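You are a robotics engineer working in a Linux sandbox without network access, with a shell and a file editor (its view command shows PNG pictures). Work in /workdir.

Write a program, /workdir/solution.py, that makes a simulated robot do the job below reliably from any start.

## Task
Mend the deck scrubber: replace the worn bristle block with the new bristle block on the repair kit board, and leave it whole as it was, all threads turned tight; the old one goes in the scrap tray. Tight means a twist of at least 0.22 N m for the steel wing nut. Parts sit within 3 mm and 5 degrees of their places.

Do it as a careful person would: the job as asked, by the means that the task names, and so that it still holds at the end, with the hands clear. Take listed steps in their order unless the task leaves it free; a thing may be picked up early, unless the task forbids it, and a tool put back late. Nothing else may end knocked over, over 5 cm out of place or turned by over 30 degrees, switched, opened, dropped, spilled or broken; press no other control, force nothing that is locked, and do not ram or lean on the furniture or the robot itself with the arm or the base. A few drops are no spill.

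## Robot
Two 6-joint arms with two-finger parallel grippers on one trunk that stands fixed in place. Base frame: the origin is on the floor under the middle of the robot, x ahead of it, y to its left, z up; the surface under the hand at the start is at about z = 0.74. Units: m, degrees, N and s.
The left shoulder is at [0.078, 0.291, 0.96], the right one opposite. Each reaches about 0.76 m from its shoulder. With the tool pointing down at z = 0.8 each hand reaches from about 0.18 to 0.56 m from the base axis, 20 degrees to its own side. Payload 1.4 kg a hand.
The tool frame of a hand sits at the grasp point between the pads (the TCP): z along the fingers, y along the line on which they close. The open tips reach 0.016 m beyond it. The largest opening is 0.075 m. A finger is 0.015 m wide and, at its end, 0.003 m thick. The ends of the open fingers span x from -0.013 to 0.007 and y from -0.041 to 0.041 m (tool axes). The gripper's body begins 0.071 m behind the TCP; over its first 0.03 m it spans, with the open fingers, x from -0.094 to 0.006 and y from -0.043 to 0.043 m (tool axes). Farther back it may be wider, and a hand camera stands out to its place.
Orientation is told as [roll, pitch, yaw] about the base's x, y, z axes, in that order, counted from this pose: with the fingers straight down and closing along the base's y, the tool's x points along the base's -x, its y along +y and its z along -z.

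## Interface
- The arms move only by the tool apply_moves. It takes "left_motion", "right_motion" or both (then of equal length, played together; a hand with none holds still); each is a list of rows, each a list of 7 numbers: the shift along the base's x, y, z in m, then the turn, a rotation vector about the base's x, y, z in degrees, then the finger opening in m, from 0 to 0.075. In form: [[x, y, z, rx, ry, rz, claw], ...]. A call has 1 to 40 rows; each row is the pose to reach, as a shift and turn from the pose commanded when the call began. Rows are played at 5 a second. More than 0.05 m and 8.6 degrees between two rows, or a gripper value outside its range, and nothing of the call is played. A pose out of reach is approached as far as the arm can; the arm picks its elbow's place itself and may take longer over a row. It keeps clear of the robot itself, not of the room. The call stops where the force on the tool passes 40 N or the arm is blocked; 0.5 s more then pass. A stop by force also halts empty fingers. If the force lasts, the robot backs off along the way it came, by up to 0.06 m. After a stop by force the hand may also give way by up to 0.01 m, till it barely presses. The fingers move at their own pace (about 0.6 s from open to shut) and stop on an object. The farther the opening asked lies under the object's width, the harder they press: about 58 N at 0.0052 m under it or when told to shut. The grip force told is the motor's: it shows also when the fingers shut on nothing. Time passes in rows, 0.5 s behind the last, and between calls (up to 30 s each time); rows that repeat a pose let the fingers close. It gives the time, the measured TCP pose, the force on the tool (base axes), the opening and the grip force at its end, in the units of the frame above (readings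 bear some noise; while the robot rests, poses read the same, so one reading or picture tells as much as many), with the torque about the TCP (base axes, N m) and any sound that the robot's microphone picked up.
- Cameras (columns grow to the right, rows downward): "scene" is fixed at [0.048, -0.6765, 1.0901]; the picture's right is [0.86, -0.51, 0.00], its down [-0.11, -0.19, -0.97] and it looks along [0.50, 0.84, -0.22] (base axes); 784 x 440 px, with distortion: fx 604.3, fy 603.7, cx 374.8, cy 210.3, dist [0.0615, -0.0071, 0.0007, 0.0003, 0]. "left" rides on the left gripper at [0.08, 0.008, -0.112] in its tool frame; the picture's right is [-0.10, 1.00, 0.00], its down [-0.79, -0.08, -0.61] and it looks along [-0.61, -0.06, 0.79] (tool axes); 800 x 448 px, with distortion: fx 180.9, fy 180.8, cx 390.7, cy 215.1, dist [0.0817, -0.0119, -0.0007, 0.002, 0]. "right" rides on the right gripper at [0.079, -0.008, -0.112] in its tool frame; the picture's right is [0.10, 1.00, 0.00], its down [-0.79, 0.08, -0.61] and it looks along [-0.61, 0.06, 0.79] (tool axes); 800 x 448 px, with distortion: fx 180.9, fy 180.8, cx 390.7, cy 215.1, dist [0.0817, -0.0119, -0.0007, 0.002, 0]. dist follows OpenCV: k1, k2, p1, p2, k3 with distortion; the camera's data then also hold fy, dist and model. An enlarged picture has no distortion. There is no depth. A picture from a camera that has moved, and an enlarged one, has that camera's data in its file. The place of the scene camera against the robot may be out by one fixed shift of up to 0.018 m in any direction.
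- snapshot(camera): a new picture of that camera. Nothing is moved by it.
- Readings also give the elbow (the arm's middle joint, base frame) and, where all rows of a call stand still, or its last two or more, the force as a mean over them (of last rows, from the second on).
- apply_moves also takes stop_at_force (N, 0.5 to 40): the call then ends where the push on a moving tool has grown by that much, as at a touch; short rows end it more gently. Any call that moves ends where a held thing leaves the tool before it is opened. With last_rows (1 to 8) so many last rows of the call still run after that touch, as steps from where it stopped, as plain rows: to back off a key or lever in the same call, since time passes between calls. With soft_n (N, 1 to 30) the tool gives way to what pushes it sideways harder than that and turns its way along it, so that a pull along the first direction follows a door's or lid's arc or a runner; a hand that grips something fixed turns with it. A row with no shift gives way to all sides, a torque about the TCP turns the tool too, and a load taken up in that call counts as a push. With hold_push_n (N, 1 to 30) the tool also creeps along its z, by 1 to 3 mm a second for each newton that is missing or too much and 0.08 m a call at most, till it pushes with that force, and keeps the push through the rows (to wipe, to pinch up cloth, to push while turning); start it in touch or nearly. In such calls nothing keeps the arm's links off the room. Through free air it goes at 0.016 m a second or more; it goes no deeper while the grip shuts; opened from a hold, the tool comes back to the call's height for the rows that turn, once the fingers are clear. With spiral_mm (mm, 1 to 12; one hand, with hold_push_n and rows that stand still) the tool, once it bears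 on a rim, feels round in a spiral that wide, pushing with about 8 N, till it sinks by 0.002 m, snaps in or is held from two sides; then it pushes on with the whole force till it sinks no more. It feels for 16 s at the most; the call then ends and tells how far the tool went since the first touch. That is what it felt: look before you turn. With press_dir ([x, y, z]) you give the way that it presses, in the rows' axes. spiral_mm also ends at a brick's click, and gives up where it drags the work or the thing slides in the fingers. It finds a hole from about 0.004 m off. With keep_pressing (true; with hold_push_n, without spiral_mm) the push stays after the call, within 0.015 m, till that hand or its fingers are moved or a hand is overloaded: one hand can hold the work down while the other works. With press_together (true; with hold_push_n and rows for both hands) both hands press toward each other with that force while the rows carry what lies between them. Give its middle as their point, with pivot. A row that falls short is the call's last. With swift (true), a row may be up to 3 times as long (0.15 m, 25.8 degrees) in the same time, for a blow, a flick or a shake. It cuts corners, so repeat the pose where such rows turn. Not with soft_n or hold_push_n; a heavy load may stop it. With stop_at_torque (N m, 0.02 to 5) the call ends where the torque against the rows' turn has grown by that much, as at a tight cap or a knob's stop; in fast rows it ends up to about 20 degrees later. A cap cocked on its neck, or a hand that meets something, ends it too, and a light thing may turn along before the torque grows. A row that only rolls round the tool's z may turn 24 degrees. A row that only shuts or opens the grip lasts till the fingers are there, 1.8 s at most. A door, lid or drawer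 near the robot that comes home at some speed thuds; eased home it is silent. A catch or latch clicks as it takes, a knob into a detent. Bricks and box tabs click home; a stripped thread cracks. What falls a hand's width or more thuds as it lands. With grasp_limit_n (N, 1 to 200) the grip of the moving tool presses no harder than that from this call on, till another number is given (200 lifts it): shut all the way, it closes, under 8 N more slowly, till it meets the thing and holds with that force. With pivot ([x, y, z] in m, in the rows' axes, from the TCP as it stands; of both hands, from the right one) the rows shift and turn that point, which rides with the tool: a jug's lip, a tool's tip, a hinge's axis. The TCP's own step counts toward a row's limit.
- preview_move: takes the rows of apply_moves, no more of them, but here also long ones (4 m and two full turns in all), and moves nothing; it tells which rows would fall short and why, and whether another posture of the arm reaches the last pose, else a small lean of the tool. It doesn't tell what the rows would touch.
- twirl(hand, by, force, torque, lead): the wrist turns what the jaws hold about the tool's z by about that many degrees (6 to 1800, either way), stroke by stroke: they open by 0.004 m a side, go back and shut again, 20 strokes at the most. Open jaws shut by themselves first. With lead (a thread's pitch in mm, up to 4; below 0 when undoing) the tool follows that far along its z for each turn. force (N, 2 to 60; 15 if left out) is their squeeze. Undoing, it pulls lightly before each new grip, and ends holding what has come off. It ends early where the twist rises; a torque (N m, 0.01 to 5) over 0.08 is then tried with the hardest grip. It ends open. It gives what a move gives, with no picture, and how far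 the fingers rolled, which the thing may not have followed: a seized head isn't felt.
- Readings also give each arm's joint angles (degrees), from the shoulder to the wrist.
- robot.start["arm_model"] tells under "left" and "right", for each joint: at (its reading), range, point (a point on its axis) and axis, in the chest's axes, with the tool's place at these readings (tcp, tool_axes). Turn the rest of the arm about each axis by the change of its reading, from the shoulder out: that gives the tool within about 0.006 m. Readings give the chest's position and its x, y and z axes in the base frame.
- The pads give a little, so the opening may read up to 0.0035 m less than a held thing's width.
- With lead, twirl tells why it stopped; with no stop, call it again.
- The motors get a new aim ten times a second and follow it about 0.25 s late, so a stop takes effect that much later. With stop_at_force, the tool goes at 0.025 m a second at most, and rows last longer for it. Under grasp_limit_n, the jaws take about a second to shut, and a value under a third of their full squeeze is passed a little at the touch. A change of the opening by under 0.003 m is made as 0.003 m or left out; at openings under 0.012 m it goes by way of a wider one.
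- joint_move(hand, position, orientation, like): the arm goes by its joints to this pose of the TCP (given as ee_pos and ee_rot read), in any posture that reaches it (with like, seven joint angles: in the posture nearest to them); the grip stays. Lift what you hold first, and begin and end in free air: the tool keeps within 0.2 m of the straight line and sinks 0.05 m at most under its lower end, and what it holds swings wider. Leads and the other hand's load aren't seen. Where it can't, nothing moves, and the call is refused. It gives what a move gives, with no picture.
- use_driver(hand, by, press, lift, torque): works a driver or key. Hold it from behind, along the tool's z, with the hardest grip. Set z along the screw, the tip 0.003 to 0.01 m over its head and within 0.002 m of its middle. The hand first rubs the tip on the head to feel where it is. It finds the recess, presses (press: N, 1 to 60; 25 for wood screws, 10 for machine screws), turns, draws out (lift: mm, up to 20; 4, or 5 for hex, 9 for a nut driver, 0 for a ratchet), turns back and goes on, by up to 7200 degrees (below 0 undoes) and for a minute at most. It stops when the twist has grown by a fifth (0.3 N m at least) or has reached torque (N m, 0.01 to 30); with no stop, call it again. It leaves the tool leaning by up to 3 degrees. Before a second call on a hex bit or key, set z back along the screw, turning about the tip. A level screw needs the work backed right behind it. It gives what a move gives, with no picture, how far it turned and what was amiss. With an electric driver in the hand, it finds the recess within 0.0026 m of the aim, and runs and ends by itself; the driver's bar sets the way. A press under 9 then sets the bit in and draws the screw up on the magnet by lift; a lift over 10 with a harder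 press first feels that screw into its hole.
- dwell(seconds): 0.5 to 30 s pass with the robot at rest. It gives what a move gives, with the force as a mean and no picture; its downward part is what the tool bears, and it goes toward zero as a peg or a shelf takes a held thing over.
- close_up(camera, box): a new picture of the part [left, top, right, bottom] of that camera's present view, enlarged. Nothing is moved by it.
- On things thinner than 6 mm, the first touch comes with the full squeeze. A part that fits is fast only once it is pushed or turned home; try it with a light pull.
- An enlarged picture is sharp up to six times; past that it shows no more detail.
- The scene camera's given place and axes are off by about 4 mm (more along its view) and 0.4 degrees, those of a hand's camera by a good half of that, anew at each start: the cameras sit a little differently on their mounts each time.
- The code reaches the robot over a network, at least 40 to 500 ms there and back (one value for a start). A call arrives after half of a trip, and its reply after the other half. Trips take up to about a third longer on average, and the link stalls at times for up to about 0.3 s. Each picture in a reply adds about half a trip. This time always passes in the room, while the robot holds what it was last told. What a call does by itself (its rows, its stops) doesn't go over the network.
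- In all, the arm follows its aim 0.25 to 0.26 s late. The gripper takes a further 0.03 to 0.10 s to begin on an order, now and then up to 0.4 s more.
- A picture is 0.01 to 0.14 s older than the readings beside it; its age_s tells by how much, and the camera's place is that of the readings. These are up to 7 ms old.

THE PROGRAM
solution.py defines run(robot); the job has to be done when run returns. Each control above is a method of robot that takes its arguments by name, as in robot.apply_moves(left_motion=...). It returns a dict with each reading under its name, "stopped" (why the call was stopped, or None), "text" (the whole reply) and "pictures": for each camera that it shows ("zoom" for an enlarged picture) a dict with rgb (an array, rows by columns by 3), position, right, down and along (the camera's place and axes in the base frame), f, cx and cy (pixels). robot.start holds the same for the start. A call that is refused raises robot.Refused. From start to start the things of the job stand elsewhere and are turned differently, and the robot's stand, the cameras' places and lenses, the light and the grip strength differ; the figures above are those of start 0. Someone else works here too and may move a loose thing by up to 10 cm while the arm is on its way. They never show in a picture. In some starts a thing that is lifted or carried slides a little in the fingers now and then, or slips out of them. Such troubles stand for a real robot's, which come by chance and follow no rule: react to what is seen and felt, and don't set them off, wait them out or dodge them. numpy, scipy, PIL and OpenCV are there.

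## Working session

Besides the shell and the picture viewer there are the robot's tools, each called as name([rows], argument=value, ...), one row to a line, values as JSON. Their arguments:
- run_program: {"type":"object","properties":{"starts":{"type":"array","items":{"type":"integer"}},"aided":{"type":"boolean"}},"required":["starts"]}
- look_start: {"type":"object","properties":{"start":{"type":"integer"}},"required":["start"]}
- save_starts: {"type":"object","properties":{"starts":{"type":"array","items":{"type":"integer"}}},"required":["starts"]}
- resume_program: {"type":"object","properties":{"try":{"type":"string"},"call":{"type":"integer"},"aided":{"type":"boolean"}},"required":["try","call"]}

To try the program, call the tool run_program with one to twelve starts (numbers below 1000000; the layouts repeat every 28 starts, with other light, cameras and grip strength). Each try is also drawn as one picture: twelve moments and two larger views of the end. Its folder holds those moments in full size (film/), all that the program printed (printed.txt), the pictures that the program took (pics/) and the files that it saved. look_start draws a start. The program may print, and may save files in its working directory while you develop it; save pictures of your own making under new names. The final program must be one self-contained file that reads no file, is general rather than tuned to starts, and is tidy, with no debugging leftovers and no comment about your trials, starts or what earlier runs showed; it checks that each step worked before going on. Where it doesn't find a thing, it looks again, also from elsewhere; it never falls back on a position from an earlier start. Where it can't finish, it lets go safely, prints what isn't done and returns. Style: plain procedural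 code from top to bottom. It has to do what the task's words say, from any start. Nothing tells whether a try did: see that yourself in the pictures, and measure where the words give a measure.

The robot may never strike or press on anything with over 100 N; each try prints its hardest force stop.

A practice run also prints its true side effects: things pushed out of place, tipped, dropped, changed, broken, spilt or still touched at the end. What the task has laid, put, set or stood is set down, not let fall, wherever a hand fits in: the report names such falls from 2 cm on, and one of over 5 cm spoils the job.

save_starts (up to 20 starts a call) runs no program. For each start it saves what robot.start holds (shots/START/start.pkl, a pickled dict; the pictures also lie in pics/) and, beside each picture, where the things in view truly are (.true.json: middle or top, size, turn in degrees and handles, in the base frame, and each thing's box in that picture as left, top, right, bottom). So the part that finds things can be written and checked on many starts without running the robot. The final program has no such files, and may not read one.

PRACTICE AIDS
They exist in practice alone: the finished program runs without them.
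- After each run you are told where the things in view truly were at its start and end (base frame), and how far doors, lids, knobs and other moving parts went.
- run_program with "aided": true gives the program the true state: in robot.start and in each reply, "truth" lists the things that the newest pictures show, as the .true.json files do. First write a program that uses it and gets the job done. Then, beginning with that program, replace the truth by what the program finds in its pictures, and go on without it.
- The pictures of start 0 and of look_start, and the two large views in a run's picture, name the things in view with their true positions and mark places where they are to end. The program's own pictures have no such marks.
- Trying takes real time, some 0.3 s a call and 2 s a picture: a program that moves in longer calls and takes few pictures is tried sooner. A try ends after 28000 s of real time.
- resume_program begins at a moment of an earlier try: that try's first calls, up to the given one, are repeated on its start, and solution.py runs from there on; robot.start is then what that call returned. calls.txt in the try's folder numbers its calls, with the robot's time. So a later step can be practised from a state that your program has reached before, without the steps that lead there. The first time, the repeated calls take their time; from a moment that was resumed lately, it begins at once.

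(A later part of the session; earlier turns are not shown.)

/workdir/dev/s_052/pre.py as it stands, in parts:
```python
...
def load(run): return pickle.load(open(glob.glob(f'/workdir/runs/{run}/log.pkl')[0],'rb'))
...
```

```bash
cd /workdir; sed -n 940,1400p solution.py
```

```text
    if score < 0.3:
        raise Trouble('the %s does not show in the fingers' % part.name)
    if score > 0.43 or np.linalg.norm(T[:3, 3] - part.pose[:3, 3]) > 8:
        hand.held = inverse(now) @ T
    part.pose = now @ hand.held


def check_grip(hand):
    """A part that has slid far in the fingers cannot be fitted; it has to be put down and taken anew."""
    slip = np.abs(untwist(hand.grip @ hand.held))
    if abs(opening(hand) - hand.width) > 1.2 or slip[:3].max() > 9 or slip[3:].max() > 15:
        raise Trouble('the %s has slid in the fingers' % hand.load.name)


def lift(hand, height):
    """Raise the held part, level, until all of it is about this high; under a load the joints trail by a good deal."""
    part, goal = hand.load, level(hand.load.pose, height)
    for _ in range(5):
        move(hand, holding(hand, goal), step=4)
        align(hand, picture(hand, WORK_VIEW))
        see_load(hand)
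        if carry(part.pose, corners(part.shape))[:, 2].min() > height - 3.5:
            return
        correct(hand, 0.7)
    raise Trouble('the %s does not come up' % part.name)


def haul(hand, *places):
    """Carry the held part through these poses in short legs, with an eye on it; go back a leg if it meets anything."""
    part = hand.load
    for T in places:
        legs = [leg @ inverse(hand.grip) for leg in way(hand, level(part.pose, T[2, 3]) @ hand.grip, T @ hand.grip, 30)]
        for number, leg in enumerate(legs, 1 - len(legs)):
            before = hand.goal
            if move(hand, holding(hand, leg), step=15) or np.linalg.norm(shortfall(hand)[:2]) > 10:
                move(hand, before)
                raise Trouble('the %s has met something on its way' % part.name)
            correct(hand, 0.3)
            if number % 2 == 0:
                see_load(hand)


def lower(hand):
    """Go down until the held part bears on something, then ease the push."""
    pushes = []
    for _ in range(22):
        stopped = move(hand, raised(hand.goal, -3))
        pushes.append(hand.job.reply[hand.name + '_ft_force'][2])
        if stopped or pushes[-1] > max(pushes[0], 0) + 7 or difference(read_pose(hand), hand.command)[2] < -5:
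            break
    move(hand, raised(hand.goal, 0 if stopped else 2.5))


def set_down(hand, spot, claw):
    part = hand.load
    hand.trim[2], hand.put_away = 0, None
    move(hand, holding(hand, raised(spot, 8)), step=5)
    lower(hand)
    part.pose = level(part.pose, spot[2, 3])
    release(hand, claw, 55)
    T, score = see(hand, picture(hand, WORK_VIEW), part, around(part.pose, 4), (5, 5, 5, 2, 2, 8))
    if score < 0.33 or np.linalg.norm(T[:3, 3] - part.pose[:3, 3]) > 16:
        raise lose(part, 'does not lie where it was put')


def let_go(hand):
    """After a mishap: put away what the hand holds, or at least put it down, then open the hand and take it up."""
    with suppress(Trouble):
        if hand.load and hand.put_away:
            hand.put_away(hand.job)
    with suppress(Trouble):
        if hand.load:
            hand.load.lost, hand.trim[2] = True, 0
            lower(hand)
    hand.load = None
    if hand.claw == 0:
        jaws(hand, min(opening(hand) + 10, 75))
    with suppress(Trouble):
        rise(hand)


# ---------------------------------------------------------------- the wing nut
# Its angle is that of the wing which points to the blocks, and grows as it is undone.

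PITCH, NUT_FREE, NUT_HEIGHT, WING, HUB = 1.25, 35.5, 45, 2.8, 15.4
THREAD, TIGHT, WING_TORQUE, HUB_TORQUE = 2200, 0.35, 0.75, {1: 1.5, -1: 1.15}
ON_STUD_SPREAD, NUT_GRIP = (1.5, 1.5, 2, 0.1, 0.1, 10), tool((0, -14, 12), -90, 10)


def wing_grip(job, angle):
    """The near wing between the fingertips; the hand can go right round the stud like this."""
    return place(*job.nut_middle, yaw=angle) @ tool((-14, 0, 12), 0, job.nut_lean)


def hub_grip(job, angle):
    """The hub between the fingertips, so that they drive the wings like a fork."""
    return place(*job.nut_middle, yaw=angle) @ tool((-2, 0, 2), 0, 40, at=TIP_CORNER)


def choose_nut_hand(job):
    for job.nut_lean in (7, 10, 13, 16):
        for hand in job.hands:
            if ease(hand, *[raised(wing_grip(job, angle), 12) for angle in (-98, -45, 0, 45, 78)]) > 30:
                return hand
    raise Trouble('the wing nut is out of reach')


def hub_end(job, sense):
    return sense * min(sense * job.nut_angle + 65, 69)


def hand_for(job, grip, sense):
    """The nut's usual hand, unless the other one is much more at ease through a stroke by the hub."""
    if grip is wing_grip:
        return job.nut_hand
    ends = hub_grip(job, job.nut_angle), hub_grip(job, hub_end(job, sense) + 8 * sense)
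    return max(job.hands, key=lambda hand: ease(hand, *ends) + 45 * (hand is job.nut_hand))


def wind_to(job, angle):
    """Note that the nut has turned to this angle."""
    job.turned += angle - job.nut_angle
    job.nut_middle[2] = np.clip(job.nut_middle[2] + (angle - job.nut_angle) * PITCH / 360, NUT_SEAT, NUT_FREE)
    job.nut_angle = angle
    job.parts['wing nut'].pose = place(z=job.nut_middle[2], yaw=angle + 90)


def see_wings(hand):
    """Look at the nut on the stud. Tells by how much its angle differs from what was thought."""
    job, nut = hand.job, hand.job.parts['wing nut']
    wind_to(job, job.nut_angle)
    view = look(hand)
    guesses = [nut.pose @ place(yaw=turn) for turn in range(0, 180, 12)]
    T = see(hand, view, nut, guesses, ON_STUD_SPREAD, (6, 4, 3, 2))[0]
    guesses = around(T, 1.5) + [T @ place(yaw=-7), T @ place(yaw=7)]
    T, score = see(hand, view, nut, guesses, ON_STUD_SPREAD, (4, 3, 2, 2))
    if score < 0.35 or np.linalg.norm(T[:2, 3]) > 5:
        raise lose(nut, 'does not show on the stud')
    change = wrap(heading(T) - heading(nut.pose), 180)
    job.nut_middle += (T[:3, 3] - (0, 0, 1) - job.nut_middle) * (0.7, 0.7, 0.25)
    wind_to(job, job.nut_angle + change)
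    return change


def go_to_nut(hand, grip):
    take_turn(hand)
    fly(hand, within_reach(hand, raised(grip, 50)))
    see_wings(hand)


def hand_angle(T):
    return wrap(heading(T) + 180)


def resistance(hand, sense):
    return -sense * hand.job.reply[hand.name + '_moment'][2]


def grip_nut(job, sense):
    """Grip the nut for a stroke: by a wing, or if that has just stalled and there is room for it, by the hub."""

    def choice():
        job.nut_angle = wrap(job.nut_angle + 8 + 10 * sense, 180) - 8 - 10 * sense
        return hub_grip if job.effort == 'stalled' and -63 < sense * job.nut_angle < 42 else wing_grip

    def goal():
        return grip(job, job.nut_angle) @ place(yaw=max(0, job.nut_angle - 83))

    for _ in range(7):
        grip = choice()
        hand = hand_for(job, grip, sense)
        hand.claw = 22 if grip is hub_grip else 13
        if np.linalg.norm(true_pose(hand)[:2, 3]) > 160:
            go_to_nut(hand, goal())
            continue
        travel(hand, raised(goal(), 24))
        if abs(see_wings(hand)) < 10 and choice() is grip and grasp(hand, goal(), HUB if grip is hub_grip else WING):
            hand.width = opening(hand)
            return hand, grip
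    raise Trouble('the fingers do not get hold of the wing nut')


def wind(hand, grip, end, limit):
    """Turn the hand about the stud to `end`. Tells whether the nut withstood `limit` (N m) or pried the fingers."""
    job, sense, wary = hand.job, np.sign(end - hand_angle(hand.goal)), 0
    while sense * (end - hand_angle(hand.goal)) > 1:
        angle = hand_angle(hand.goal)
        if wary <= 0 and abs(resistance(hand, sense)) < 0.3 * limit and abs(end - angle) > 20:
            rows = np.linspace(angle, end, int(abs(end - angle) / (6 if grip is wing_grip else 3)) + 2)[1:]
            wary = 3 * move(hand, *[grip(job, row) for row in rows], stop_at_torque=0.33 * limit)
        elif move(hand, grip(job, angle + np.clip(end - angle, -2.5, 2.5))):
            return True
        else:
            wary -= 1
        pried = grip is wing_grip and opening(hand) > hand.width + 1.1
        if resistance(hand, sense) > (0.25 if pried else limit):
            return True
    return False


def holds_fast(hand):
    """A tight nut withstands the way back too, unlike one that has caught on a block. It is then turned tight again."""
    angle, limit = hand_angle(hand.goal), max(0.7 * resistance(hand, -1), 0.35)
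    return wind(hand, wing_grip, angle + 27, limit) and wind(hand, wing_grip, angle - 10, WING_TORQUE)


def stroke(job, sense):
    """Grip the nut, turn it on and let go. Gives the twist that it withstood if it is tight, and else 0.

    Near their seat the wings may catch on the corners of the blocks, and then need the stronger grip."""
    (hand, grip), withstood = grip_nut(job, sense), 0
    if grip is wing_grip:
        stalled = wind(hand, grip, 90 * sense - 8, WING_TORQUE) or resistance(hand, sense) > 0.5
        if sense < 0 and stalled and job.effort and job.nut_angle - hand_angle(hand.goal) < 30:
            if abs(job.nut_angle) > 65 or holds_fast(hand):
                withstood = resistance(hand, sense)
        job.effort = 'stalled' if stalled else None
    else:
        end = hub_end(job, sense)
        if not wind(hand, grip, end, HUB_TORQUE[sense]) and resistance(hand, sense) > 0.35:
            wind(hand, grip, end + 5 * sense, HUB_TORQUE[sense])
        job.effort = 'forced'
    reached = hand_angle(true_pose(hand))
    if grip is hub_grip:
        reached -= sense * min(20, abs(reached - job.nut_angle))
    wind_to(job, reached)
    hand.goal = grip(job, reached)
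    release(hand, 22 if grip is hub_grip else 13, 24)
    return withstood


def headway(job, complaint):
    """Allow one stroke after another for as long as they get the nut on."""
    turned = []
    while len(turned) < 6 or len(turned) < 30 and abs(turned[-1] - turned[-6]) > 20:
        yield
        turned.append(job.turned)
    raise Trouble(complaint)


def unscrew(job):
    """Turn the nut until its thread has run out and its wings stand along the bar."""
    go_to_nut(job.nut_hand, wing_grip(job, -90))
    for _ in headway(job, 'the wing nut does not come loose'):
        if job.turned > THREAD + 70 and abs(wrap(job.nut_angle - 85, 180)) < 12:
            break
        stroke(job, 1)
    job.turned -= 200


def tighten(job):
    """Turn the nut down until it is tight. If it binds high up on the stud it sits askew, and is turned back first."""
    go_to_nut(job.nut_hand, wing_grip(job, -90))
    for _ in headway(job, 'the wing nut does not get tight'):
        sense = -1
        if job.effort and job.nut_middle[2] > NUT_SEAT + 4:
            sense, job.effort = 1, None
        withstood = stroke(job, sense)
        if withstood > TIGHT:
            print('The wing nut is tight: it withstands %.2f N m.' % withstood)
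            return


def on_stud(nut):
    return np.linalg.norm(nut.pose[:2, 3]) < 3 and nut.pose[2, 3] < STUD_TOP - 0.9


def find_nut(job):
    nut = job.parts['wing nut']
    if nut.lost:
        find(job.nut_hand, nut, by_edges, 0.5, *[place(z=job.nut_middle[2], yaw=turn) for turn in range(0, 180, 15)])


def nut_spot(job):
    """A place for the nut that is out of the way of the bar and the blocks."""
    return place(-25, 60, PLATE_TOP) if job.slot < 0 else place(-68, 170, 0)


def pick_nut(job):
    """Take the nut by its far wing, which leaves it in the camera's sight, and lift it higher than the stud."""
    hand, nut = job.nut_hand, job.parts['wing nut']
    hand.claw = 13
    for height in (50, 24, 24, 24):
        nut.pose = place(*nut.pose[:3, 3], wrap(heading(nut.pose) - 75, 180) + 75)
        fly(hand, raised(nut.pose @ NUT_GRIP, height))
        guesses = [guess @ place(yaw=turn) for guess in around(nut.pose, 3) for turn in (-12, 0, 12)]
        T, score = see(hand, look(hand), nut, guesses, (4, 4, 0.3, 0.1, 0.1, 10))
        if score < 0.4:
            raise lose(nut, 'is not where it was')
        nut.pose = level(T, nut.pose[2, 3])
        if height < 50 and grasp(hand, nut.pose @ NUT_GRIP, WING):
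            take(hand, nut, NUT_GRIP, TIP_VIEW, (3, 3, 3, 3, 3, 3))
            lift(hand, NUT_HEIGHT)
            hand.put_away = lay_nut_aside
            return
    raise Trouble('the fingers do not get hold of the wing nut')


def lay_nut_aside(job):
    hand, nut = job.nut_hand, job.parts['wing nut']
    lift(hand, NUT_HEIGHT)
    haul(hand, place(-25, nut.pose[1, 3], NUT_HEIGHT), level(nut_spot(job), 34))
    set_down(hand, nut_spot(job), 13)


def take_nut_off(job):
    nut = job.parts['wing nut']
    find_nut(job)
    if on_stud(nut):
        unscrew(job)
    if np.linalg.norm(nut.pose[:3, 3] - nut_spot(job)[:3, 3]) > 10:
        pick_nut(job)
        lay_nut_aside(job)


def set_nut_on_stud(job):
    hand, nut = job.nut_hand, job.parts['wing nut']
    over = place(z=STUD_TOP + 4)
    pick_nut(job)
    haul(hand, place(-25, 0, NUT_HEIGHT), place(z=NUT_HEIGHT))
    for _ in range(4):
        check_grip(hand)
        for _ in range(3):
            settle(hand, holding(hand, over), 0.4)
            look(hand)
            see_load(hand)
            if np.linalg.norm(nut.pose[:2, 3]) < 0.7:
                break
        move(hand, holding(hand, place(z=NUT_FREE - 2)), step=1.5)
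        look(hand)
        see_load(hand)
        if on_stud(nut):
            return release(hand, 13, 24)
        lift(hand, NUT_HEIGHT)
    raise Trouble('the wing nut does not go onto the stud')


def put_nut_back(job):
    find_nut(job)
    if not on_stud(job.parts['wing nut']):
        set_nut_on_stud(job)
    tighten(job)


# ---------------------------------------------------------------- the clamp bar
# In its place the blocks leave room for the fingers only at its ends, and it is too heavy to be carried by one end.
# So its left end is raised over the stud and swung out about the right pin; there it can be taken by its middle.
# A stance is the bar's swing and pitch about that pin, and the lean of the fingers, between which the bar pivots.

BAR_MIDDLE, BAR_WIDTH, BAR_HEIGHT, BAR_SPREAD = tool((0, 0, 3.5), -90, 15), 21.5, 41, (5, 5, 5, 4, 8, 4)
END_PINCH, PAD = (0, 118, 7), (0.5, 0, 13.5)
SWING, OVER_STUD, RESTING, SLANTED, UPRIGHT = 20, 13, -3.5, 38, 20


def swung(swing, pitch):
    return place(0, -PIN_Y, BAR_SEAT, swing) @ pose(rotation([pitch, 0, 0])) @ place(0, PIN_Y)


def hanging(swing):
    """The bar with one end on the right pin and the other on the board, rolled off the edge of the holder."""
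    return swung(swing, RESTING) @ pose(rotation([0, -12, 0]))


def propped(job, swing):
    """The bar with one end on the right pin, lying on whatever is in its way."""
    points = lattice(10, 90, 3) + (0, 32, 0)
    floor = heights(job, job.parts['clamp bar'], carry(swung(swing, 0), points))
    return swung(swing, np.degrees(np.arctan((floor - BAR_SEAT) / (points[:, 1] + PIN_Y))).max())


def end_grip(lean):
    return tool(END_PINCH, -90, lean, at=PAD)


def stance_of(bar):
    along = bar.pose[:3, 1]
    swing = np.degrees(np.arctan2(-along[0], along[1]))
    return np.array([swing, np.degrees(np.arcsin(along[2])), SLANTED if swing < 12 else UPRIGHT])


def unrolled(bar):
    swing, pitch, _ = stance_of(bar)
    return place(*bar.pose[:3, 3], swing) @ pose(rotation([pitch, 0, 0]))


def on_pin(bar):
    x, y, z = carry(bar.pose, (0, -PIN_Y, 0))
    return np.hypot(x, y + PIN_Y) < 6 and z < 29.5


def in_place(bar):
    ends = [(0, -PIN_Y, 0), (0, PIN_Y, 0)]
    return (np.abs(carry(bar.pose, ends) - carry(swung(0, 0), ends)) < (6, 8, 11)).all()


def note_bar(bar, T):
    bar.pose, bar.lost = T @ place(yaw=180 * (T[1, 1] < 0)), False
    bar.fixed = in_place(bar)
    if bar.fixed:
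        bar.pose = swung(0, 0)


def shows_bar(hand, view):
    """Fit the bar to a view. A picture tells its height poorly, so poses in which it is held up are preferred."""
    job, bar = hand.job, hand.job.parts['clamp bar']
    T, score = see(hand, view, bar, around(bar.pose, 5), BAR_SPREAD, (14, 8, 5, 3, 2))
    afar, merit = see(hand, view, bar, [T] + by_colour(hand, view, bar, level(T, 0)), BAR_SPREAD, (24, 14, 8, 5, 3, 2))
    if merit > score + 0.04:
        T, score = afar, merit
    if score < 0.55 or T[2, 2] < 0.85 or T[2, 3] < TABLE_TOP - 4:
        return False
    note_bar(bar, T)
    if not bar.fixed:
        swing, sight = stance_of(bar)[0], T[:3, 3] - inverse(view['frame'])[:3, 3]
        seats = [hanging(swing), propped(job, swing)]
        seats += [resting(job, bar, place(*sight * farther) @ bar.pose) for farther in (0, 0.04, 0.08)]
        fits = [see(hand, view, bar, around(seat, 1.5), (3, 3, 1, 1, 2, 2), (5, 3, 2)) for seat in seats]
        note_bar(bar, max(fits + [(T, score - 0.05)], key=lambda found: found[1])[0])
    return True


def see_bar(job, height=70):
    hand, bar = job.left, job.parts['clamp bar']
    bar.fixed = False
    fly(hand, within_reach(hand, raised(unrolled(bar) @ BAR_MIDDLE, height)))
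    if not shows_bar(hand, look(hand)):
        raise lose(bar, 'is not where it was')


def find_bar(job):
    hand, bar = job.left, job.parts['clamp bar']
    hand.claw = 35
    if bar.lost and not any(shows_bar(hand, view) for view, _ in views_of(hand, bar)):
        raise Trouble('the clamp bar is nowhere to be seen')


def take_bar_end(job):
    """Take the bar's end so lightly that its other end stays down. Gives the stance in which it was taken."""
    hand, bar = job.left, job.parts['clamp bar']
    stance = stance_of(bar)
    goal, hand.claw = unrolled(bar) @ end_grip(stance[2]), 33
    fly(hand, raised(goal, 60))
    look(hand)
    for depth in (0, 0, 0) if bar.fixed else 11 * abs(bar.pose[2, 0]) + np.array([1, 4, 7]):
        fly(hand, raised(goal, 24 - depth))
        look(hand)
        if grasp(hand, raised(goal, -depth), BAR_WIDTH + 1, 22):
            take(hand, bar, end_grip(stance[2]), WORK_VIEW, BAR_SPREAD)
            return stance
    raise Trouble('the fingers do not get hold of the clamp bar')


def guide_bar(job, first, last, step):
    """Lead the held end of the bar about the right pin, from one stance to another."""
    hand = job.left
    slide = np.linalg.norm(carry(true_pose(hand), PAD) - (0, -PIN_Y, BAR_SEAT)) - END_PINCH[1] - PIN_Y
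    stances = np.linspace(first, last, 2 if first is last else 5)[1:]
    hand.held = inverse(end_grip(last[2]))
    goals = [swung(swing, pitch) @ place(y=np.clip(slide, -3, 2)) @ end_grip(lean) for swing, pitch, lean in stances]
    stopped = move(hand, *goals, step=step, turn=3)
    if stopped or np.linalg.norm(shortfall(hand)[:2]) > 10:
```

```bash
cd /workdir; sed -n 1400,1840p solution.py; cat dev/s/t28.py dev/s/t31.py dev/s/x_dbg.py | head -150
```

```text
    if stopped or np.linalg.norm(shortfall(hand)[:2]) > 10:
        raise Trouble('the clamp bar does not swing freely')


def hold_bar_at(job, stance):
    look(job.left)
    for _ in range(2):
        guide_bar(job, stance, stance, 4)
        correct(job.left, 0.45)


def swing_bar(job, swing):
    """Raise the bar's left end higher than the stud and swing it to this angle. Gives the stance it then has."""
    stance = take_bar_end(job)
    high, there = (stance[0], OVER_STUD, SLANTED), (swing, OVER_STUD, SLANTED)
    guide_bar(job, stance, high, 4)
    hold_bar_at(job, high)
    for first, last in zip(np.linspace(high, there, 4), np.linspace(high, there, 4)[1:]):
        guide_bar(job, first, last, 8)
    return there


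def swing_bar_out(job):
    hand = job.left
    guide_bar(job, swing_bar(job, SWING), (SWING, RESTING + 1, UPRIGHT), 5)
    hand.trim[2] = 0
    lower(hand)
    release(hand, 35, 30)
    job.parts['clamp bar'].pose = hanging(SWING)


def swing_bar_in(job):
    hand, bar = job.left, job.parts['clamp bar']
    high, half, low = swing_bar(job, 0), (0, 6, SLANTED), (0, -0.8, SLANTED)
    for _ in range(3):
        for above, below in ((high, half), (half, low)):
            hold_bar_at(job, above)
            guide_bar(job, above, below, 3)
        if bar.pose[2, 3] < BAR_SEAT + 6:
            bar.pose = swung(0, 0)
            return release(hand, 30, 50)
        guide_bar(job, low, high, 4)
    raise Trouble('the clamp bar does not go down over the stud')


def pick_bar(job):
    """Take the bar by its middle and lift it higher than the pins."""
    hand, bar = job.left, job.parts['clamp bar']
    for hand.claw, depth in ((35, 0), (29, 0), (29, 4)):
        see_bar(job, 24)
        if grasp(hand, raised(unrolled(bar) @ BAR_MIDDLE, -depth), BAR_WIDTH):
            take(hand, bar, BAR_MIDDLE, LOW_VIEW, BAR_SPREAD, lay_bar_aside)
            see_load(hand)
            return lift(hand, BAR_HEIGHT)
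    raise Trouble('the fingers do not get hold of the clamp bar')


def lay_bar_aside(job):
    hand, spot = job.left, place(-77, 0, 0)
    if hand.load.pose[2, 3] < BAR_HEIGHT - 3:
        lift(hand, BAR_HEIGHT)
    haul(hand, level(spot, BAR_HEIGHT))
    set_down(hand, spot, 35)


def hang_bar_on_pin(job):
    hand, bar = job.left, job.parts['clamp bar']
    over = swung(SWING, 0)
    pick_bar(job)
    haul(hand, level(over, BAR_HEIGHT))
    for _ in range(4):
        check_grip(hand)
        for _ in range(4):
            settle(hand, holding(hand, level(over, 38)))
            look(hand)
            see_load(hand)
            miss = carry(bar.pose, (0, -PIN_Y, 0)) - (0, -PIN_Y, 38)
            if np.linalg.norm(miss * (1, 1, 0.25)) < 1.3:
                break
        move(hand, holding(hand, raised(over, 3)), step=2)
        look(hand)
        see_load(hand)
        if on_pin(bar):
            move(hand, holding(hand, swung(SWING, RESTING)), step=3)
            release(hand, 35, 40)
            bar.pose = hanging(SWING)
            return
        lift(hand, BAR_HEIGHT)
    raise Trouble('the clamp bar does not go onto its pin')


def take_bar_off(job):
    bar = job.parts['clamp bar']
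    if not bar.fixed:
        find_bar(job)
        see_bar(job)
    if on_pin(bar) and stance_of(bar)[0] < SWING - 3:
        swing_bar_out(job)
        see_bar(job)
    if carry(bar.pose, (0, -PIN_Y, 0))[0] > -55 or bar.pose[2, 3] > 5:
        pick_bar(job)
        lay_bar_aside(job)


def put_bar_back(job):
    bar = job.parts['clamp bar']
    find_bar(job)
    see_bar(job)
    if not on_pin(bar):
        hang_bar_on_pin(job)
        see_bar(job)
    if on_pin(bar) and not in_place(bar):
        swing_bar_in(job)
        see_bar(job)
    if not in_place(bar):
        raise Trouble('the clamp bar is not in its place')


# ---------------------------------------------------------------- the bristle blocks

LEANS = (20, 25, 30, 35, 40, 45)
BLOCK_WIDTH, BLOCK_LENGTH, BLOCK_SPREAD, HELD_SPREAD = 32.2, 58.6, (5, 5, 6, 1, 1, 8), (4, 3, 4, 3, 5, 3)
MOUTH_X, CLEAR_X, WORN_HEIGHT, NEW_HEIGHT, STAND = -31, -54, 45, 27, place(-38, -205)


def block_grip(yaw, lean):
    return tool((9, 0, 15.5), yaw, lean)


def in_slot(job, x, z=0):
    return place(x, job.slot, PLATE_TOP + z)


def entered(job, block):
    """Whether a block lies in the slot or at its mouth."""
    x, y, z = block.pose[:3, 3]
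    return x > MOUTH_X - 6 and abs(y - job.slot) < 8 and z < PLATE_TOP + 9 and abs(heading(block.pose)) < 15


def slot_ease(job, hand, lean):
    places = (SEATED_X + 10, 0), (SEATED_X, 24), (SEATED_X - 15, 48), (CLEAR_X, 35)
    return ease(hand, *[in_slot(job, x, z) @ block_grip(0, lean) for x, z in places])


def easiest(options):
    """The first of the options at which the arm is at ease, or else the best of them."""
    option = max(options, key=lambda option: min(options[option], 46))
    if options[option] < 25:
        raise Trouble('a block is out of reach')
    return option


def take_block_in_slot(job, hand, block):
    grip, hand.claw = block_grip(0, easiest({lean: slot_ease(job, hand, lean) for lean in LEANS})), 41
    for back, height in [(15, 48)] + [(0, 24)] * 3:
        fly(hand, place(-back, 0, height) @ block.pose @ grip)
        view = look(hand)
        if not block.fixed:
            block.pose = see(hand, view, block, around(block.pose, 3), (6, 2, 1, 1, 1, 3))[0]
        if not back and grasp(hand, block.pose @ grip, BLOCK_WIDTH, 18):
            take(hand, block, grip, WORK_VIEW, HELD_SPREAD)
            hand.held = inverse(true_pose(hand)) @ block.pose
            return
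    raise Trouble('the fingers do not get hold of the %s' % block.name)


def slide(job, hand, x, z):
    """Slide the held block along its slot, and ease off if it jams."""
    before = hand.goal
    stopped = move(hand, holding(hand, in_slot(job, x, z)), step=4)
    if stopped or abs(shortfall(hand)[0]) > 13:
        move(hand, before)
        raise Trouble('the %s jams in the slot' % hand.load.name)


def draw_out(job, hand):
    """Draw the held block out of the slot and clear of the holder."""
    block = hand.load
    for x, z in ((14, 0.5), (-6, 2), (MOUTH_X, 4)):
        if x < block.pose[0, 3]:
            slide(job, hand, x, z)
            correct(hand, 0.4)
    jaws(hand, 0)
    for _ in range(4):
        look(hand)
        see_load(hand)
        if block.pose[0, 3] < -24:
            return move(hand, holding(hand, in_slot(job, CLEAR_X, 12)))
        correct(hand, 0.4)
        slide(job, hand, MOUTH_X, 2)
    raise Trouble('the %s does not slide out' % block.name)


def claw_for(yaw):
    return 72 if yaw % 180 else 48


def comfort(job, hand, block, T, yaw, lean):
    """The arm's ease at a grip on a block at T; 0 if the open hand or its camera would come too near to anything."""
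    goal = T @ block_grip(yaw, lean)
    fingers = corners(finger_shape(claw_for(yaw)))
    body = [(x, y, z) for x in (-94, -40, 6) for y in (-43, 0, 43) for z in (-71, -100)]
    camera = [(x, y, z) for x in (40, 70, 98) for y in (-28, 0, 28) for z in (-95, -130)]
    points = carry(goal, np.vstack([fingers, body, camera]))
    gaps = [(carry(inverse(other.pose), points) @ body.planes[:, :3].T + body.planes[:, 3]).max(1).min()
            for other in known_parts(job, block) for body in other.shape]
    return ease(hand, goal, raised(goal, 52)) if min(*gaps, points[:, 2].min() - TABLE_TOP) > 3 else 0


def block_grips(job, hand, block):
    return {(yaw, lean): comfort(job, hand, block, block.pose, yaw, lean)
            for lean in LEANS for yaw in (0, 180, 90, -90)}


def find_block(job, hand, block):
    if block.lost:
        find(hand, block, by_colour, 0.42, *[in_slot(job, x) for x in range(MOUTH_X, 38, 6)])


def see_block(hand, block):
    """Look from close by whether a block still lies where it was."""
    view = picture(hand, WORK_VIEW)
    T, merit = nearby(hand, view, block, block.pose)
    T, score = see(hand, view, block, around(T, 2.5), BLOCK_SPREAD, (8, 5, 3, 2))
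    if merit < 0.2 or score < 0.35 or np.linalg.norm(difference(block.pose, T)) > 20:
        raise lose(block, 'is not where it was')
    block.pose = T


def pick_block(job, hand, block, plan, put_away):
    """Take a block that lies free, by the grip that `plan` chooses."""
    yaw, lean = plan(job)
    grip, hand.claw = block_grip(yaw, lean), claw_for(yaw)
    for _ in range(3):
        fly(hand, within_reach(hand, raised(block.pose @ grip, 80)))
        see_block(hand, block)
        travel(hand, raised(block.pose @ grip, 52))
        see_block(hand, block)
        correct(hand, 0.8)
        move(hand, raised(block.pose @ grip, 28), step=8)
        if grasp(hand, block.pose @ grip, BLOCK_LENGTH if yaw % 180 else BLOCK_WIDTH):
            take(hand, block, grip, WORK_VIEW, HELD_SPREAD, put_away)
            return see_load(hand)
    raise Trouble('the fingers do not get hold of the %s' % block.name)


def see_tray(job, view, T):
    """Where near T the tray shows in a view, and the merit of that."""
    tray = job.parts['scrap tray']
    for reach, step, turns in ((150, 10, range(-90, 90, 15)), (12, 2, range(-12, 13, 3))):
        T, merit = search(view, TRAY, T, screens(job.left, view, tray), reach, step, turns)
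    return place(*T[:3, 3], wrap(heading(T), 180)), merit


def find_tray(job):
    tray = job.parts['scrap tray']
    for view, there in views_of(job.left, tray):
        T, merit = see_tray(job, view, place(*there[:3, 3]))
        if merit > 0.5:
            tray.pose, tray.lost = T, False
            return
    raise Trouble('the scrap tray is nowhere to be seen')


def in_tray(job, block):
    flange = carry(inverse(job.parts['scrap tray'].pose) @ block.pose, block.shape[0].points)
    return (np.abs(flange) < (78, 63, 20)).all()


def lay_in_tray(job):
    hand, worn, tray = job.left, job.left.load, job.parts['scrap tray']
    along_hand = place(yaw=-hand_angle(hand.grip))
    lift(hand, WORN_HEIGHT)
    if worn.pose[1, 3] < 150:
        haul(hand, place(CLEAR_X, 165, WORN_HEIGHT) @ along_hand)
        T, merit = see_tray(job, picture(hand, WIDE_VIEW), tray.pose)
        if merit > 0.5 and np.linalg.norm(T[:2, 3] - tray.pose[:2, 3]) > 35:
            tray.pose = T
    spot = raised(tray.pose, TRAY_FLOOR) @ along_hand
    haul(hand, level(spot, WORN_HEIGHT - 3))
    set_down(hand, spot, min(75, hand.width + 14))


def scrap_worn_block(job):
    hand, worn = job.left, job.parts['worn block']
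    find_tray(job)
    find_block(job, hand, worn)
    if entered(job, worn):
        take_block_in_slot(job, hand, worn)
        draw_out(job, hand)
        hand.put_away = lay_in_tray
        lay_in_tray(job)
    elif not in_tray(job, worn):
        pick_block(job, hand, worn, lambda job: easiest(block_grips(job, hand, worn)), lay_in_tray)
        lay_in_tray(job)
    find_tray(job)
    if not in_tray(job, worn):
        raise Trouble('the worn block is not in the tray')


def plan_new_block(job):
    """A grip on the new block that serves for the slot, or else one to stand it, better turned, beside the holder."""
    hand, block = job.right, job.parts['new block']
    grips = block_grips(job, hand, block)
    direct = {(0, lean): min(grips[0, lean], slot_ease(job, hand, lean)) for lean in LEANS}
    for bend in (34, 26):
        job.stand, job.regrip = STAND, max(direct.values()) < bend
        if not job.regrip:
            return easiest(direct)
        for turn in sorted(range(-150, 151, 15), key=abs):
            job.stand = STAND @ place(yaw=turn)
            for grip in grips:
                if grips[grip] > bend and comfort(job, hand, block, job.stand, *grip) > bend:
                    return grip
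    raise Trouble('the new block is out of reach')


def stand_new_block(job):
    """Stand the new block on the board beside the holder."""
    hand, block = job.right, job.parts['new block']
    if entered(job, block):
        draw_out(job, hand)
    if block.pose[1, 3] > -150 and block.pose[0, 3] < -35:
        haul(hand, place(CLEAR_X, -180, NEW_HEIGHT))
    haul(hand, level(job.stand, NEW_HEIGHT))
    set_down(hand, job.stand, min(75, hand.width + 14))


def bring_to_slot(job):
    hand, block = job.right, job.parts['new block']
    for y, box in ((min(block.pose[1, 3], -185), None), (-150, WIDE_VIEW), (job.slot, WORK_VIEW)):
        haul(hand, place(CLEAR_X, y, NEW_HEIGHT))
        check_grip(hand)
        if box:
            look(hand, box)
    for x, z in ((CLEAR_X + 10, 8), (MOUTH_X, 5)):
        settle(hand, holding(hand, in_slot(job, x, z)), 0.8)
        look(hand)
        see_load(hand)
        check_grip(hand)
    move(hand, holding(hand, in_slot(job, MOUTH_X, -1)), step=2)
    jaws(hand, 0, 15)


def push_home(job):
    hand, block, home = job.right, job.parts['new block'], in_slot(job, SEATED_X)
    for x in (-20, -10, 0, 15, 30):
        if x > block.pose[0, 3]:
            slide(job, hand, x, -1)
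    move(hand, holding(hand, in_slot(job, SEATED_X + 10, -1)), step=4)
    look(hand)
    see_load(hand)
    hand.goal = true_pose(hand)
    release(hand, 41, 24)
    move(hand, place(-15, 0, 24) @ hand.goal)
    T, score = see(hand, look(hand), block, [home, *around(block.pose, 2)], (4, 1, 1, 1, 1, 1))
    x, y, z = T[:3, 3] - home[:3, 3]
    if score < 0.35 or x < -1.5 or abs(y) > 3 or z > 4:
        raise Trouble('the new block is not home')
    block.pose, block.fixed, block.lost = home, True, False


def fit_new_block(job):
    hand, block = job.right, job.parts['new block']
    find_block(job, hand, block)
    if entered(job, block):
        take_block_in_slot(job, hand, block)
        return push_home(job)
    for _ in range(4):
        pick_block(job, hand, block, plan_new_block, stand_new_block)
        lift(hand, max(NEW_HEIGHT, block.pose[2, 3] + 8))
        if not job.regrip:
            bring_to_slot(job)
            return push_home(job)
        stand_new_block(job)
    raise Trouble('the new block cannot be turned to face the slot')


# ---------------------------------------------------------------- the job

def get_ready(job):
    """Find the scrubber with both hands, and the slot with the worn block."""
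    new_part(job, 'board', BOARD, place())
    new_part(job, 'holder', HOLDER, place(), True)
    new_part(job, 'clamp bar', BAR, place(z=BAR_SEAT), True)
    new_part(job, 'wing nut', NUT, place(z=NUT_SEAT))
    new_part(job, 'scrap tray', TRAY, place(20, 220)).lost = True
    new_part(job, 'new block', NEW_BLOCK, place(20, -220)).lost = True
    for slot in SLOTS:
        new_part(job, slot, NEW_BLOCK, place(SEATED_X, slot, PLATE_TOP), True)
    for hand in job.hands:
        park(hand)
    for hand in job.hands:
        jaws(hand, 75)
        calibrate(hand)
        view = find_holder(hand)
        if not job.slot:
            job.slot = worn_slot(view)
            new_part(job, 'worn block', WORN_BLOCK, job.parts.pop(job.slot).pose, True)
        park(hand)
    job.nut_hand = choose_nut_hand(job)


def attempt(job, step):
    """Do a step with one hand while the other keeps away. After a mishap it starts over from what is then seen."""
    hand = job.right if step is fit_new_block else job.nut_hand if step in (take_nut_off, put_nut_back) else job.left
    for tries_left in range(6, -1, -1):
        try:
            take_turn(hand)
            return step(job)
        except Trouble as trouble:
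            for each in job.hands:
                let_go(each)
            if not tries_left:
                raise
            print('Taking up the step again, because %s.' % trouble)


def run(robot):
    job = SimpleNamespace(robot=robot, reply=robot.start, parts={}, slot=None, stand=STAND, regrip=False,
                          nut_middle=np.array([0, 0, NUT_SEAT]), nut_angle=-90, turned=0, effort=None)
    job.left, job.right = job.hands = new_hand(job, 'left', 1), new_hand(job, 'right', -1)
    steps = [take_nut_off, take_bar_off, scrap_worn_block, fit_new_block, put_bar_back, put_nut_back]
    try:
        get_ready(job)
        while steps:
            attempt(job, steps[0])
            steps.pop(0)
    except Trouble as trouble:
        print('Not done, because %s: %s.' % (trouble, ', '.join(step.__name__.replace('_', ' ') for step in steps)))
    for hand in job.hands:
        with suppress(Trouble):
            park(hand)
import sys
src=open('/workdir/dev/s/t22.py').read().split("if __name__")[0]; exec(src)
import re
def note(*a): pass
def record(*a,**k): pass
G=((1,1,1),(1.07,1,0.9),(0.93,1,1.1),(1.04,0.96,1.04),(0.96,1.04,0.96))
def cast(e,g):
    v=view_of(e); v['rgb']=np.uint8(np.clip(v['rgb']*np.array(g),0,255)); return v
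def world(e,lost=()):
    global true_pose
    job=SimpleNamespace(parts={k:SimpleNamespace(name=k,shape=shape_of(k),pose=p[0],fixed=p[1],lost=k in lost) for k,p in e['parts'].items()},reply={e['hand']+'_gripper_width':e['w']/1000})
    return SimpleNamespace(job=job,load=None,mount=e['mount'],name=e['hand'])
out={}
for d in sorted(glob.glob('/workdir/runs/05[01]_*')+glob.glob('/workdir/runs/049_*'))[int(sys.argv[1])::2]:
    name=d.split('/')[-1]; log=load(name); N=open(d+'/notes.txt').read()
    for r in rows:
        if r[0]==name and r[2]=='ready' and r[6]>0.4:
            e=log[r[1]]; hand=world(e)
            for g in G:
                v=cast(e,g); T=place(-20,-30,0)
                for reach, step, turns in ((200, 10, range(-90, 91, 6)), (15, 3, range(-8, 9, 2))):
                    T, merit = search(v, assembly(hand.job), T, hand_screens(hand), reach, step, turns)
                points = [[(x, slot + y, 52) for x in range(25, 66, 10) for y in (-8, 0, 8)] for slot in SLOTS]
                brass = lookup(tint(v, 'gold'), project(v, carry(v['frame'], points))).mean(1)
                out.setdefault(('holder',g),[]).append((np.linalg.norm(T[:2,3]),abs(heading(T)),merit,brass[1],np.delete(brass,1).min()))
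    S=N[N.index('===== fit_new_block'):]
    ms=list(re.finditer(r'^see new block \[(.*?)\] (\S+)\n\s+#(\d+) ',S,re.M))[:3]
    for k,m in enumerate(ms):
        e=log[int(m.group(3))]; T0=e['parts']['new block'][0]
        if float(m.group(2))<0.42 or e['load']: continue
        for g in G:
            v=cast(e,g); hand=world(e,['new block']); part=hand.job.parts['new block']
            if v['f']<390:
                T,s=see(hand,v,part,[place(20,-220)]+by_colour(hand,v,part,place(20,-220)),(4, 4, 0.5, 1, 1, 4), (8, 5, 3, 2))
                out.setdefault(('find block',g),[]).append((np.linalg.norm(difference(T,T0)),s))
            else:
                T,merit=nearby(hand,v,part,T0); T,s=see(hand,v,part,around(T,2.5),BLOCK_SPREAD,(8,5,3,2))
                out.setdefault(('see block',g),[]).append((np.linalg.norm(difference(T,T0)),merit,s))
pickle.dump(out,open('/tmp/o%s.pkl'%sys.argv[1],'wb'))
exec(open('/workdir/dev/s/pre.py').read())
out=pickle.load(open('/tmp/wb.pkl','rb')); res=[]; BAL={}
def finger_colour(view,mount,w):
    height,width=view['rgb'].shape[:2]
    pixels=np.mgrid[:width:6,:height:6].reshape(2,-1).T
    inside=np.isfinite(trace([(finger_shape(w),mount)],rays_through(view,pixels),0.5)[0])
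    return lookup3(view['rgb'],pixels[inside])
def lookup3(im,p): return im[p[:,1],p[:,0]].astype(float)
for o in out:
    e=load(o[0])[o[10]]; d='/workdir/runs/'+o[0]
    z=[f for f in sorted(glob.glob(d+'/pics/0*_zoom.json')) if json.load(open(f))['f']>900][:2]
    f=z[0 if o[1]=='left' else 1]; v=json.load(open(f)); v['rgb']=cv2.imread(f[:-4]+'png')[...,::-1]
    assert (v['position'][1]>0)==(o[1]=='left')
    x=finger_colour(v,e['mount'],75); m=x.mean(0); BAL[o[0],o[1]]=m
    res.append([*np.log([m[0]/m[1],m[2]/m[1]]),*o[2],*o[3],m[1],len(x),abs(heading(inverse(e['view']['frame'])@e['mount']))<160])
res=np.array(res); pickle.dump(BAL,open('/tmp/bal.pkl','wb'))
print('cal mean',res[:,:2].mean(0),'sd',res[:,:2].std(0).round(3),res[:,:2].min(0),res[:,:2].max(0),np.percentile(res[:,6:8],[0,50,100],axis=0).T)
for k in (0,.5,.7,1): print(k,'wood resid',(res[:,4:6]-k*res[:,:2]).std(0).round(3),'finger resid',(res[:,2:4]-k*res[:,:2]).std(0).round(3), np.abs(res[:,4:6]-k*res[:,:2]-(res[:,4:6]-k*res[:,:2]).mean(0)).max(0))
for h in ('left','right'):
    for B in (0,1):
        s=np.array([o[1]==h for o in out])&(res[:,8]==B); print(h,B,s.sum(),(res[s,4:6]-.7*res[s,:2]).mean(0).round(3),(res[s,4:6]-.7*res[s,:2]).std(0).round(3))
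import pickle
np.set_printoptions(precision=2, suppress=True, linewidth=170)
LOG = []; RAW = []; CALLS = [0]; RESUME = None
NOTES = open('notes.txt', 'w') if 'glob' not in dir() else None
def note(*a):
    print(*[(round(float(v), 2) if isinstance(v, (float, np.floating)) else v) for v in a], file=NOTES, flush=True)
def record(hand, view, tag='', over={}, score=None):
    job = hand.job
    if 'png' not in view: view['png'] = cv2.imencode('.jpg', view['rgb'], [cv2.IMWRITE_JPEG_QUALITY, 97, cv2.IMWRITE_JPEG_SAMPLING_FACTOR, cv2.IMWRITE_JPEG_SAMPLING_FACTOR_444])[1]
    parts = {k: (over.get(k, true_pose(hand) @ hand.held if p is hand.load else p.pose).copy(), p.fixed) for k, p in job.parts.items()}
    LOG.append(dict(tag=tag, hand=hand.name, png=view['png'], view={k: view[k] for k in ('f', 'cx', 'cy', 'frame', 'position', 'right', 'down', 'along') if k in view}, mount=hand.mount, w=opening(hand),
                    score=view.get('score', 0) if score is None else score, parts=parts, t=job.reply['time'], load=hand.load and hand.load.name, call=CALLS[0]))
    print('      #%d c%d t%.0f' % (len(LOG) - 1, CALLS[0], job.reply['time']), file=NOTES, flush=True)
def raw(hand):
    r = hand.job.reply
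    RAW.append(dict(hand=hand.name, call=CALLS[0], cmd=hand.command.copy(), r={k: v for k, v in r.items() if k not in ('pictures', 'truth')}))
    if r.get('sound') or r['stopped'] and 'torque' not in r['stopped']: note('EVENT', CALLS[0], r['time'], r.get('sound'), r['stopped'])
def dump():
    pickle.dump(RAW, open('raw.pkl', 'wb')); pickle.dump(LOG, open('log.pkl', 'wb'))
def scene_shot(job, P, w, tag):
    if not hasattr(job, 'sc'): job.sc = {k: v for k, v in job.robot.snapshot(camera='scene')['pictures']['scene'].items() if k != 'rgb'}
    c = carry(inverse(camera_pose(job.sc)) @ holder_frame(job.left), P); u, v = project(job.sc, c); k = job.sc['f'] * w / c[2] / 2
    r = job.robot.close_up(camera='scene', box=[int(x) for x in (max(0, u - k), max(0, v - k * .56), min(784, u + k), min(440, v + k * .56))])
    job.n = getattr(job, 'n', 0) + 1
    cv2.imwrite(f's{job.n:03d}_{tag}.png', r['pictures']['zoom']['rgb'][..., ::-1]); return r
def show(hand, tag=''):
    r = hand.job.reply; n = hand.name; R = holder_frame(hand)[:3, :3]
    note(tag, 't', r['time'], 'tip', carry(true_pose(hand), FINGERTIP), 'yaw', wrap(heading(true_pose(hand)) + 180), 'lag', R.T @ difference(read_pose(hand), hand.command)[:3], 'F', R.T @ r[n + '_ft_force'], 'w', opening(hand), r[n + '_finger_force'], r['stopped'] or '', r.get('sound') or '')
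class Counting:
    def __init__(self, robot): self.r = robot; self.Refused = robot.Refused; self.start = robot.start
    def __getattr__(self, name):
        def call(**k):
            CALLS[0] += 1
            if CALLS[0] > 1350: note('TROUBLE call cap'); raise RuntimeError('call cap')
            return getattr(self.r, name)(**k)
        return call
def checkpoint(job, tag):
    robot, reply = job.robot, job.reply; job.robot = None; job.reply = {k: v for k, v in reply.items() if k != 'pictures'}
    funs = [getattr(h, 'put_away', None) for h in job.hands]
    for h, fn in zip(job.hands, funs): h.put_away = fn and fn.__name__
    pickle.dump((job, CALLS[0]), open(f'cp_{tag}.pkl', 'wb')); job.robot, job.reply = robot, reply
    for h, fn in zip(job.hands, funs): h.put_away = fn
    note('CHECKPOINT', tag, 'call', CALLS[0], 't', reply['time'])
INJECT = None; DROP = {}
def inject(hand, name=None):
    if not INJECT: return
    job = hand.job
    if not DROP:
        rng = np.random.default_rng(int(abs(np.sum(job.robot.start['pictures']['scene']['rgb'][::7, ::7].astype(int)))) + INJECT[0] if 'pictures' in job.robot.start and 'scene' in job.robot.start['pictures'] else INJECT[0])
        for n_, (p, lo, hi) in INJECT[1].items(): DROP[n_] = int(rng.integers(lo, hi + 1)) if rng.random() < p else -1
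        note('DROP PLAN', DROP)
    name = name or hand.load.name
    if name in DROP:
        DROP[name] -= 1
        if DROP[name] == -1:
            note('INJECTED DROP', name, untwist(hand.load.pose))
            w = (opening(hand) + 6) / 1000
            job.robot.apply_moves(**{hand.name + '_motion': [[0] * 6 + [w]] * 3})
            job.reply = job.robot.apply_moves(**{hand.name + '_motion': [[0] * 7] * 4})
def resumed(robot, job):
    if not RESUME:
        job.robot = Counting(robot); job.next = 0
        return job
    job, CALLS[0] = pickle.load(open(f'/workdir/runs/{RESUME[0]}/cp_{RESUME[1]}.pkl', 'rb')); job.robot = Counting(robot)
    job.parts['board'].shape = BOARD; job.parts['wing nut'].shape = NUT
    for h in job.hands: h.put_away = getattr(h, 'put_away', None) and globals()[h.put_away]
    note('restored', job.reply['time'], robot.start['time']); return job
def tru(job, name, cam='scene'):
    r = job.robot.snapshot(camera=cam)
    return [(carry(inverse(holder_frame(job.left)), np.array(t['centre']) * 1000), t['yaw'], t.get('tilt')) for t in r['truth'] if t['name'] == name]
```

```bash
cd /workdir/dev/s; cat ed.py; grep -n "def picture" -A8 d_arm.py e_find.py; grep -n "def calibrate" -A16 d_arm.py e_find.py; grep -n "def new_hand" -A8 d_arm.py; python3 - <<'E'
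import pickle,numpy as np
B=pickle.load(open('/tmp/bal.pkl','rb'))
a=np.array(list(B.values())); print(len(a), a.mean(0), a.min(0), a.max(0))
t=a/(0.98,1,1.05); g=(t.mean(1)[:,None]/t)**0.75
print(g.mean(0).round(3), g.std(0).round(3), g.min(0).round(3), g.max(0).round(3))
E
```

```text
import re
def rep(s,a,b):
    assert s.count(a)==1,(s.count(a),a)
    return s.replace(a,b)
def repdef(s,name,new):
    m=re.search(r'^def %s\(.*?(?=^def |^# ---|^[A-Z][A-Z_, ]* = |\Z)'%name,s,re.S|re.M); assert m,name
    return s[:m.start()]+(new.strip('\n')+'\n\n\n' if new else '')+s[m.end():]
class F:
    def __init__(s,name): s.n=name; s.s=open('/workdir/dev/s/'+name).read()
    def rep(s,a,b): s.s=rep(s.s,a,b); return s
    def d(s,name,new): s.s=repdef(s.s,name,new); return s
    def __enter__(s): return s
    def __exit__(s,t,*a):
        if t is None: open('/workdir/dev/s/'+s.n,'w').write(s.s.rstrip('\n')+'\n\n\n')
e_find.py:18:def picture(hand, box):
e_find.py-19-    view = dict(ask(hand.job, 'close_up', camera=hand.name, box=box)['pictures']['zoom'])
e_find.py-20-    mount = inverse(camera_pose(view)) @ read_pose(hand) if hand.mount is None else hand.mount
e_find.py-21-    view['frame'] = mount @ inverse(true_pose(hand))
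e_find.py-22-    return view
e_find.py-23-
e_find.py-24-
e_find.py-25-def calibrate(hand):
e_find.py-26-    """Find the open fingertips against the bare table, which tells how the camera sits on its mount."""
e_find.py:25:def calibrate(hand):
e_find.py-26-    """Find the open fingertips against the bare table, which tells how the camera sits on its mount."""
e_find.py-27-    for y in (190, 100, 280):
e_find.py-28-        travel(hand, tool((410, y * hand.side, 945), 0, 25))
e_find.py-29-        view = picture(hand, TIP_VIEW)
e_find.py-30-        guesses = [guess for distance in (4, 8) for guess in around(view['frame'] @ true_pose(hand), distance)]
e_find.py-31-        mount, score = best_fit(view, finger_shape(opening(hand)), guesses, [],
e_find.py-32-                                (40, 24, 14, 8, 5, 3, 2), (4, 4, 4, 0.1, 0.1, 0.1))
e_find.py-33-        note('mount', hand.name, untwist(inverse(view['frame'] @ true_pose(hand)) @ mount), score)  # DBG
e_find.py-34-        if score > 0.24:
e_find.py-35-            hand.mount = mount
e_find.py-36-            return
e_find.py-37-    raise Trouble('the %s camera does not show its fingers' % hand.name)
e_find.py-38-
e_find.py-39-
e_find.py-40-def hand_screens(hand, without=None):
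e_find.py-41-    """What rides with the hand and hides the view."""
21:def new_hand(job, name, side):
22-    hand = SimpleNamespace(name=name, side=side, job=job, arm=arm_model(job.reply, name), mount=None, lost=True,
23-                           belief=np.zeros(10), doubt=np.diag(np.square([0, 1.5, 1.5, 3, 3, 3, 0, 0, 0, 0])),
24-                           trim=np.zeros(6), load=None, claw=75.0)
25-    hand.command = hand.aim = hand.goal = read_pose(hand)
26-    hand.last_seen = angles(hand)
27-    return hand
28-
29-
96 [58.99469772 60.07401643 62.89588285] [39.81895504 41.63669502 45.50726744] [86.         78.65449804 79.17689016]
[0.999 1.    1.003] [0.031 0.007 0.027] [0.933 0.968 0.929] [1.127 1.016 1.065]
```

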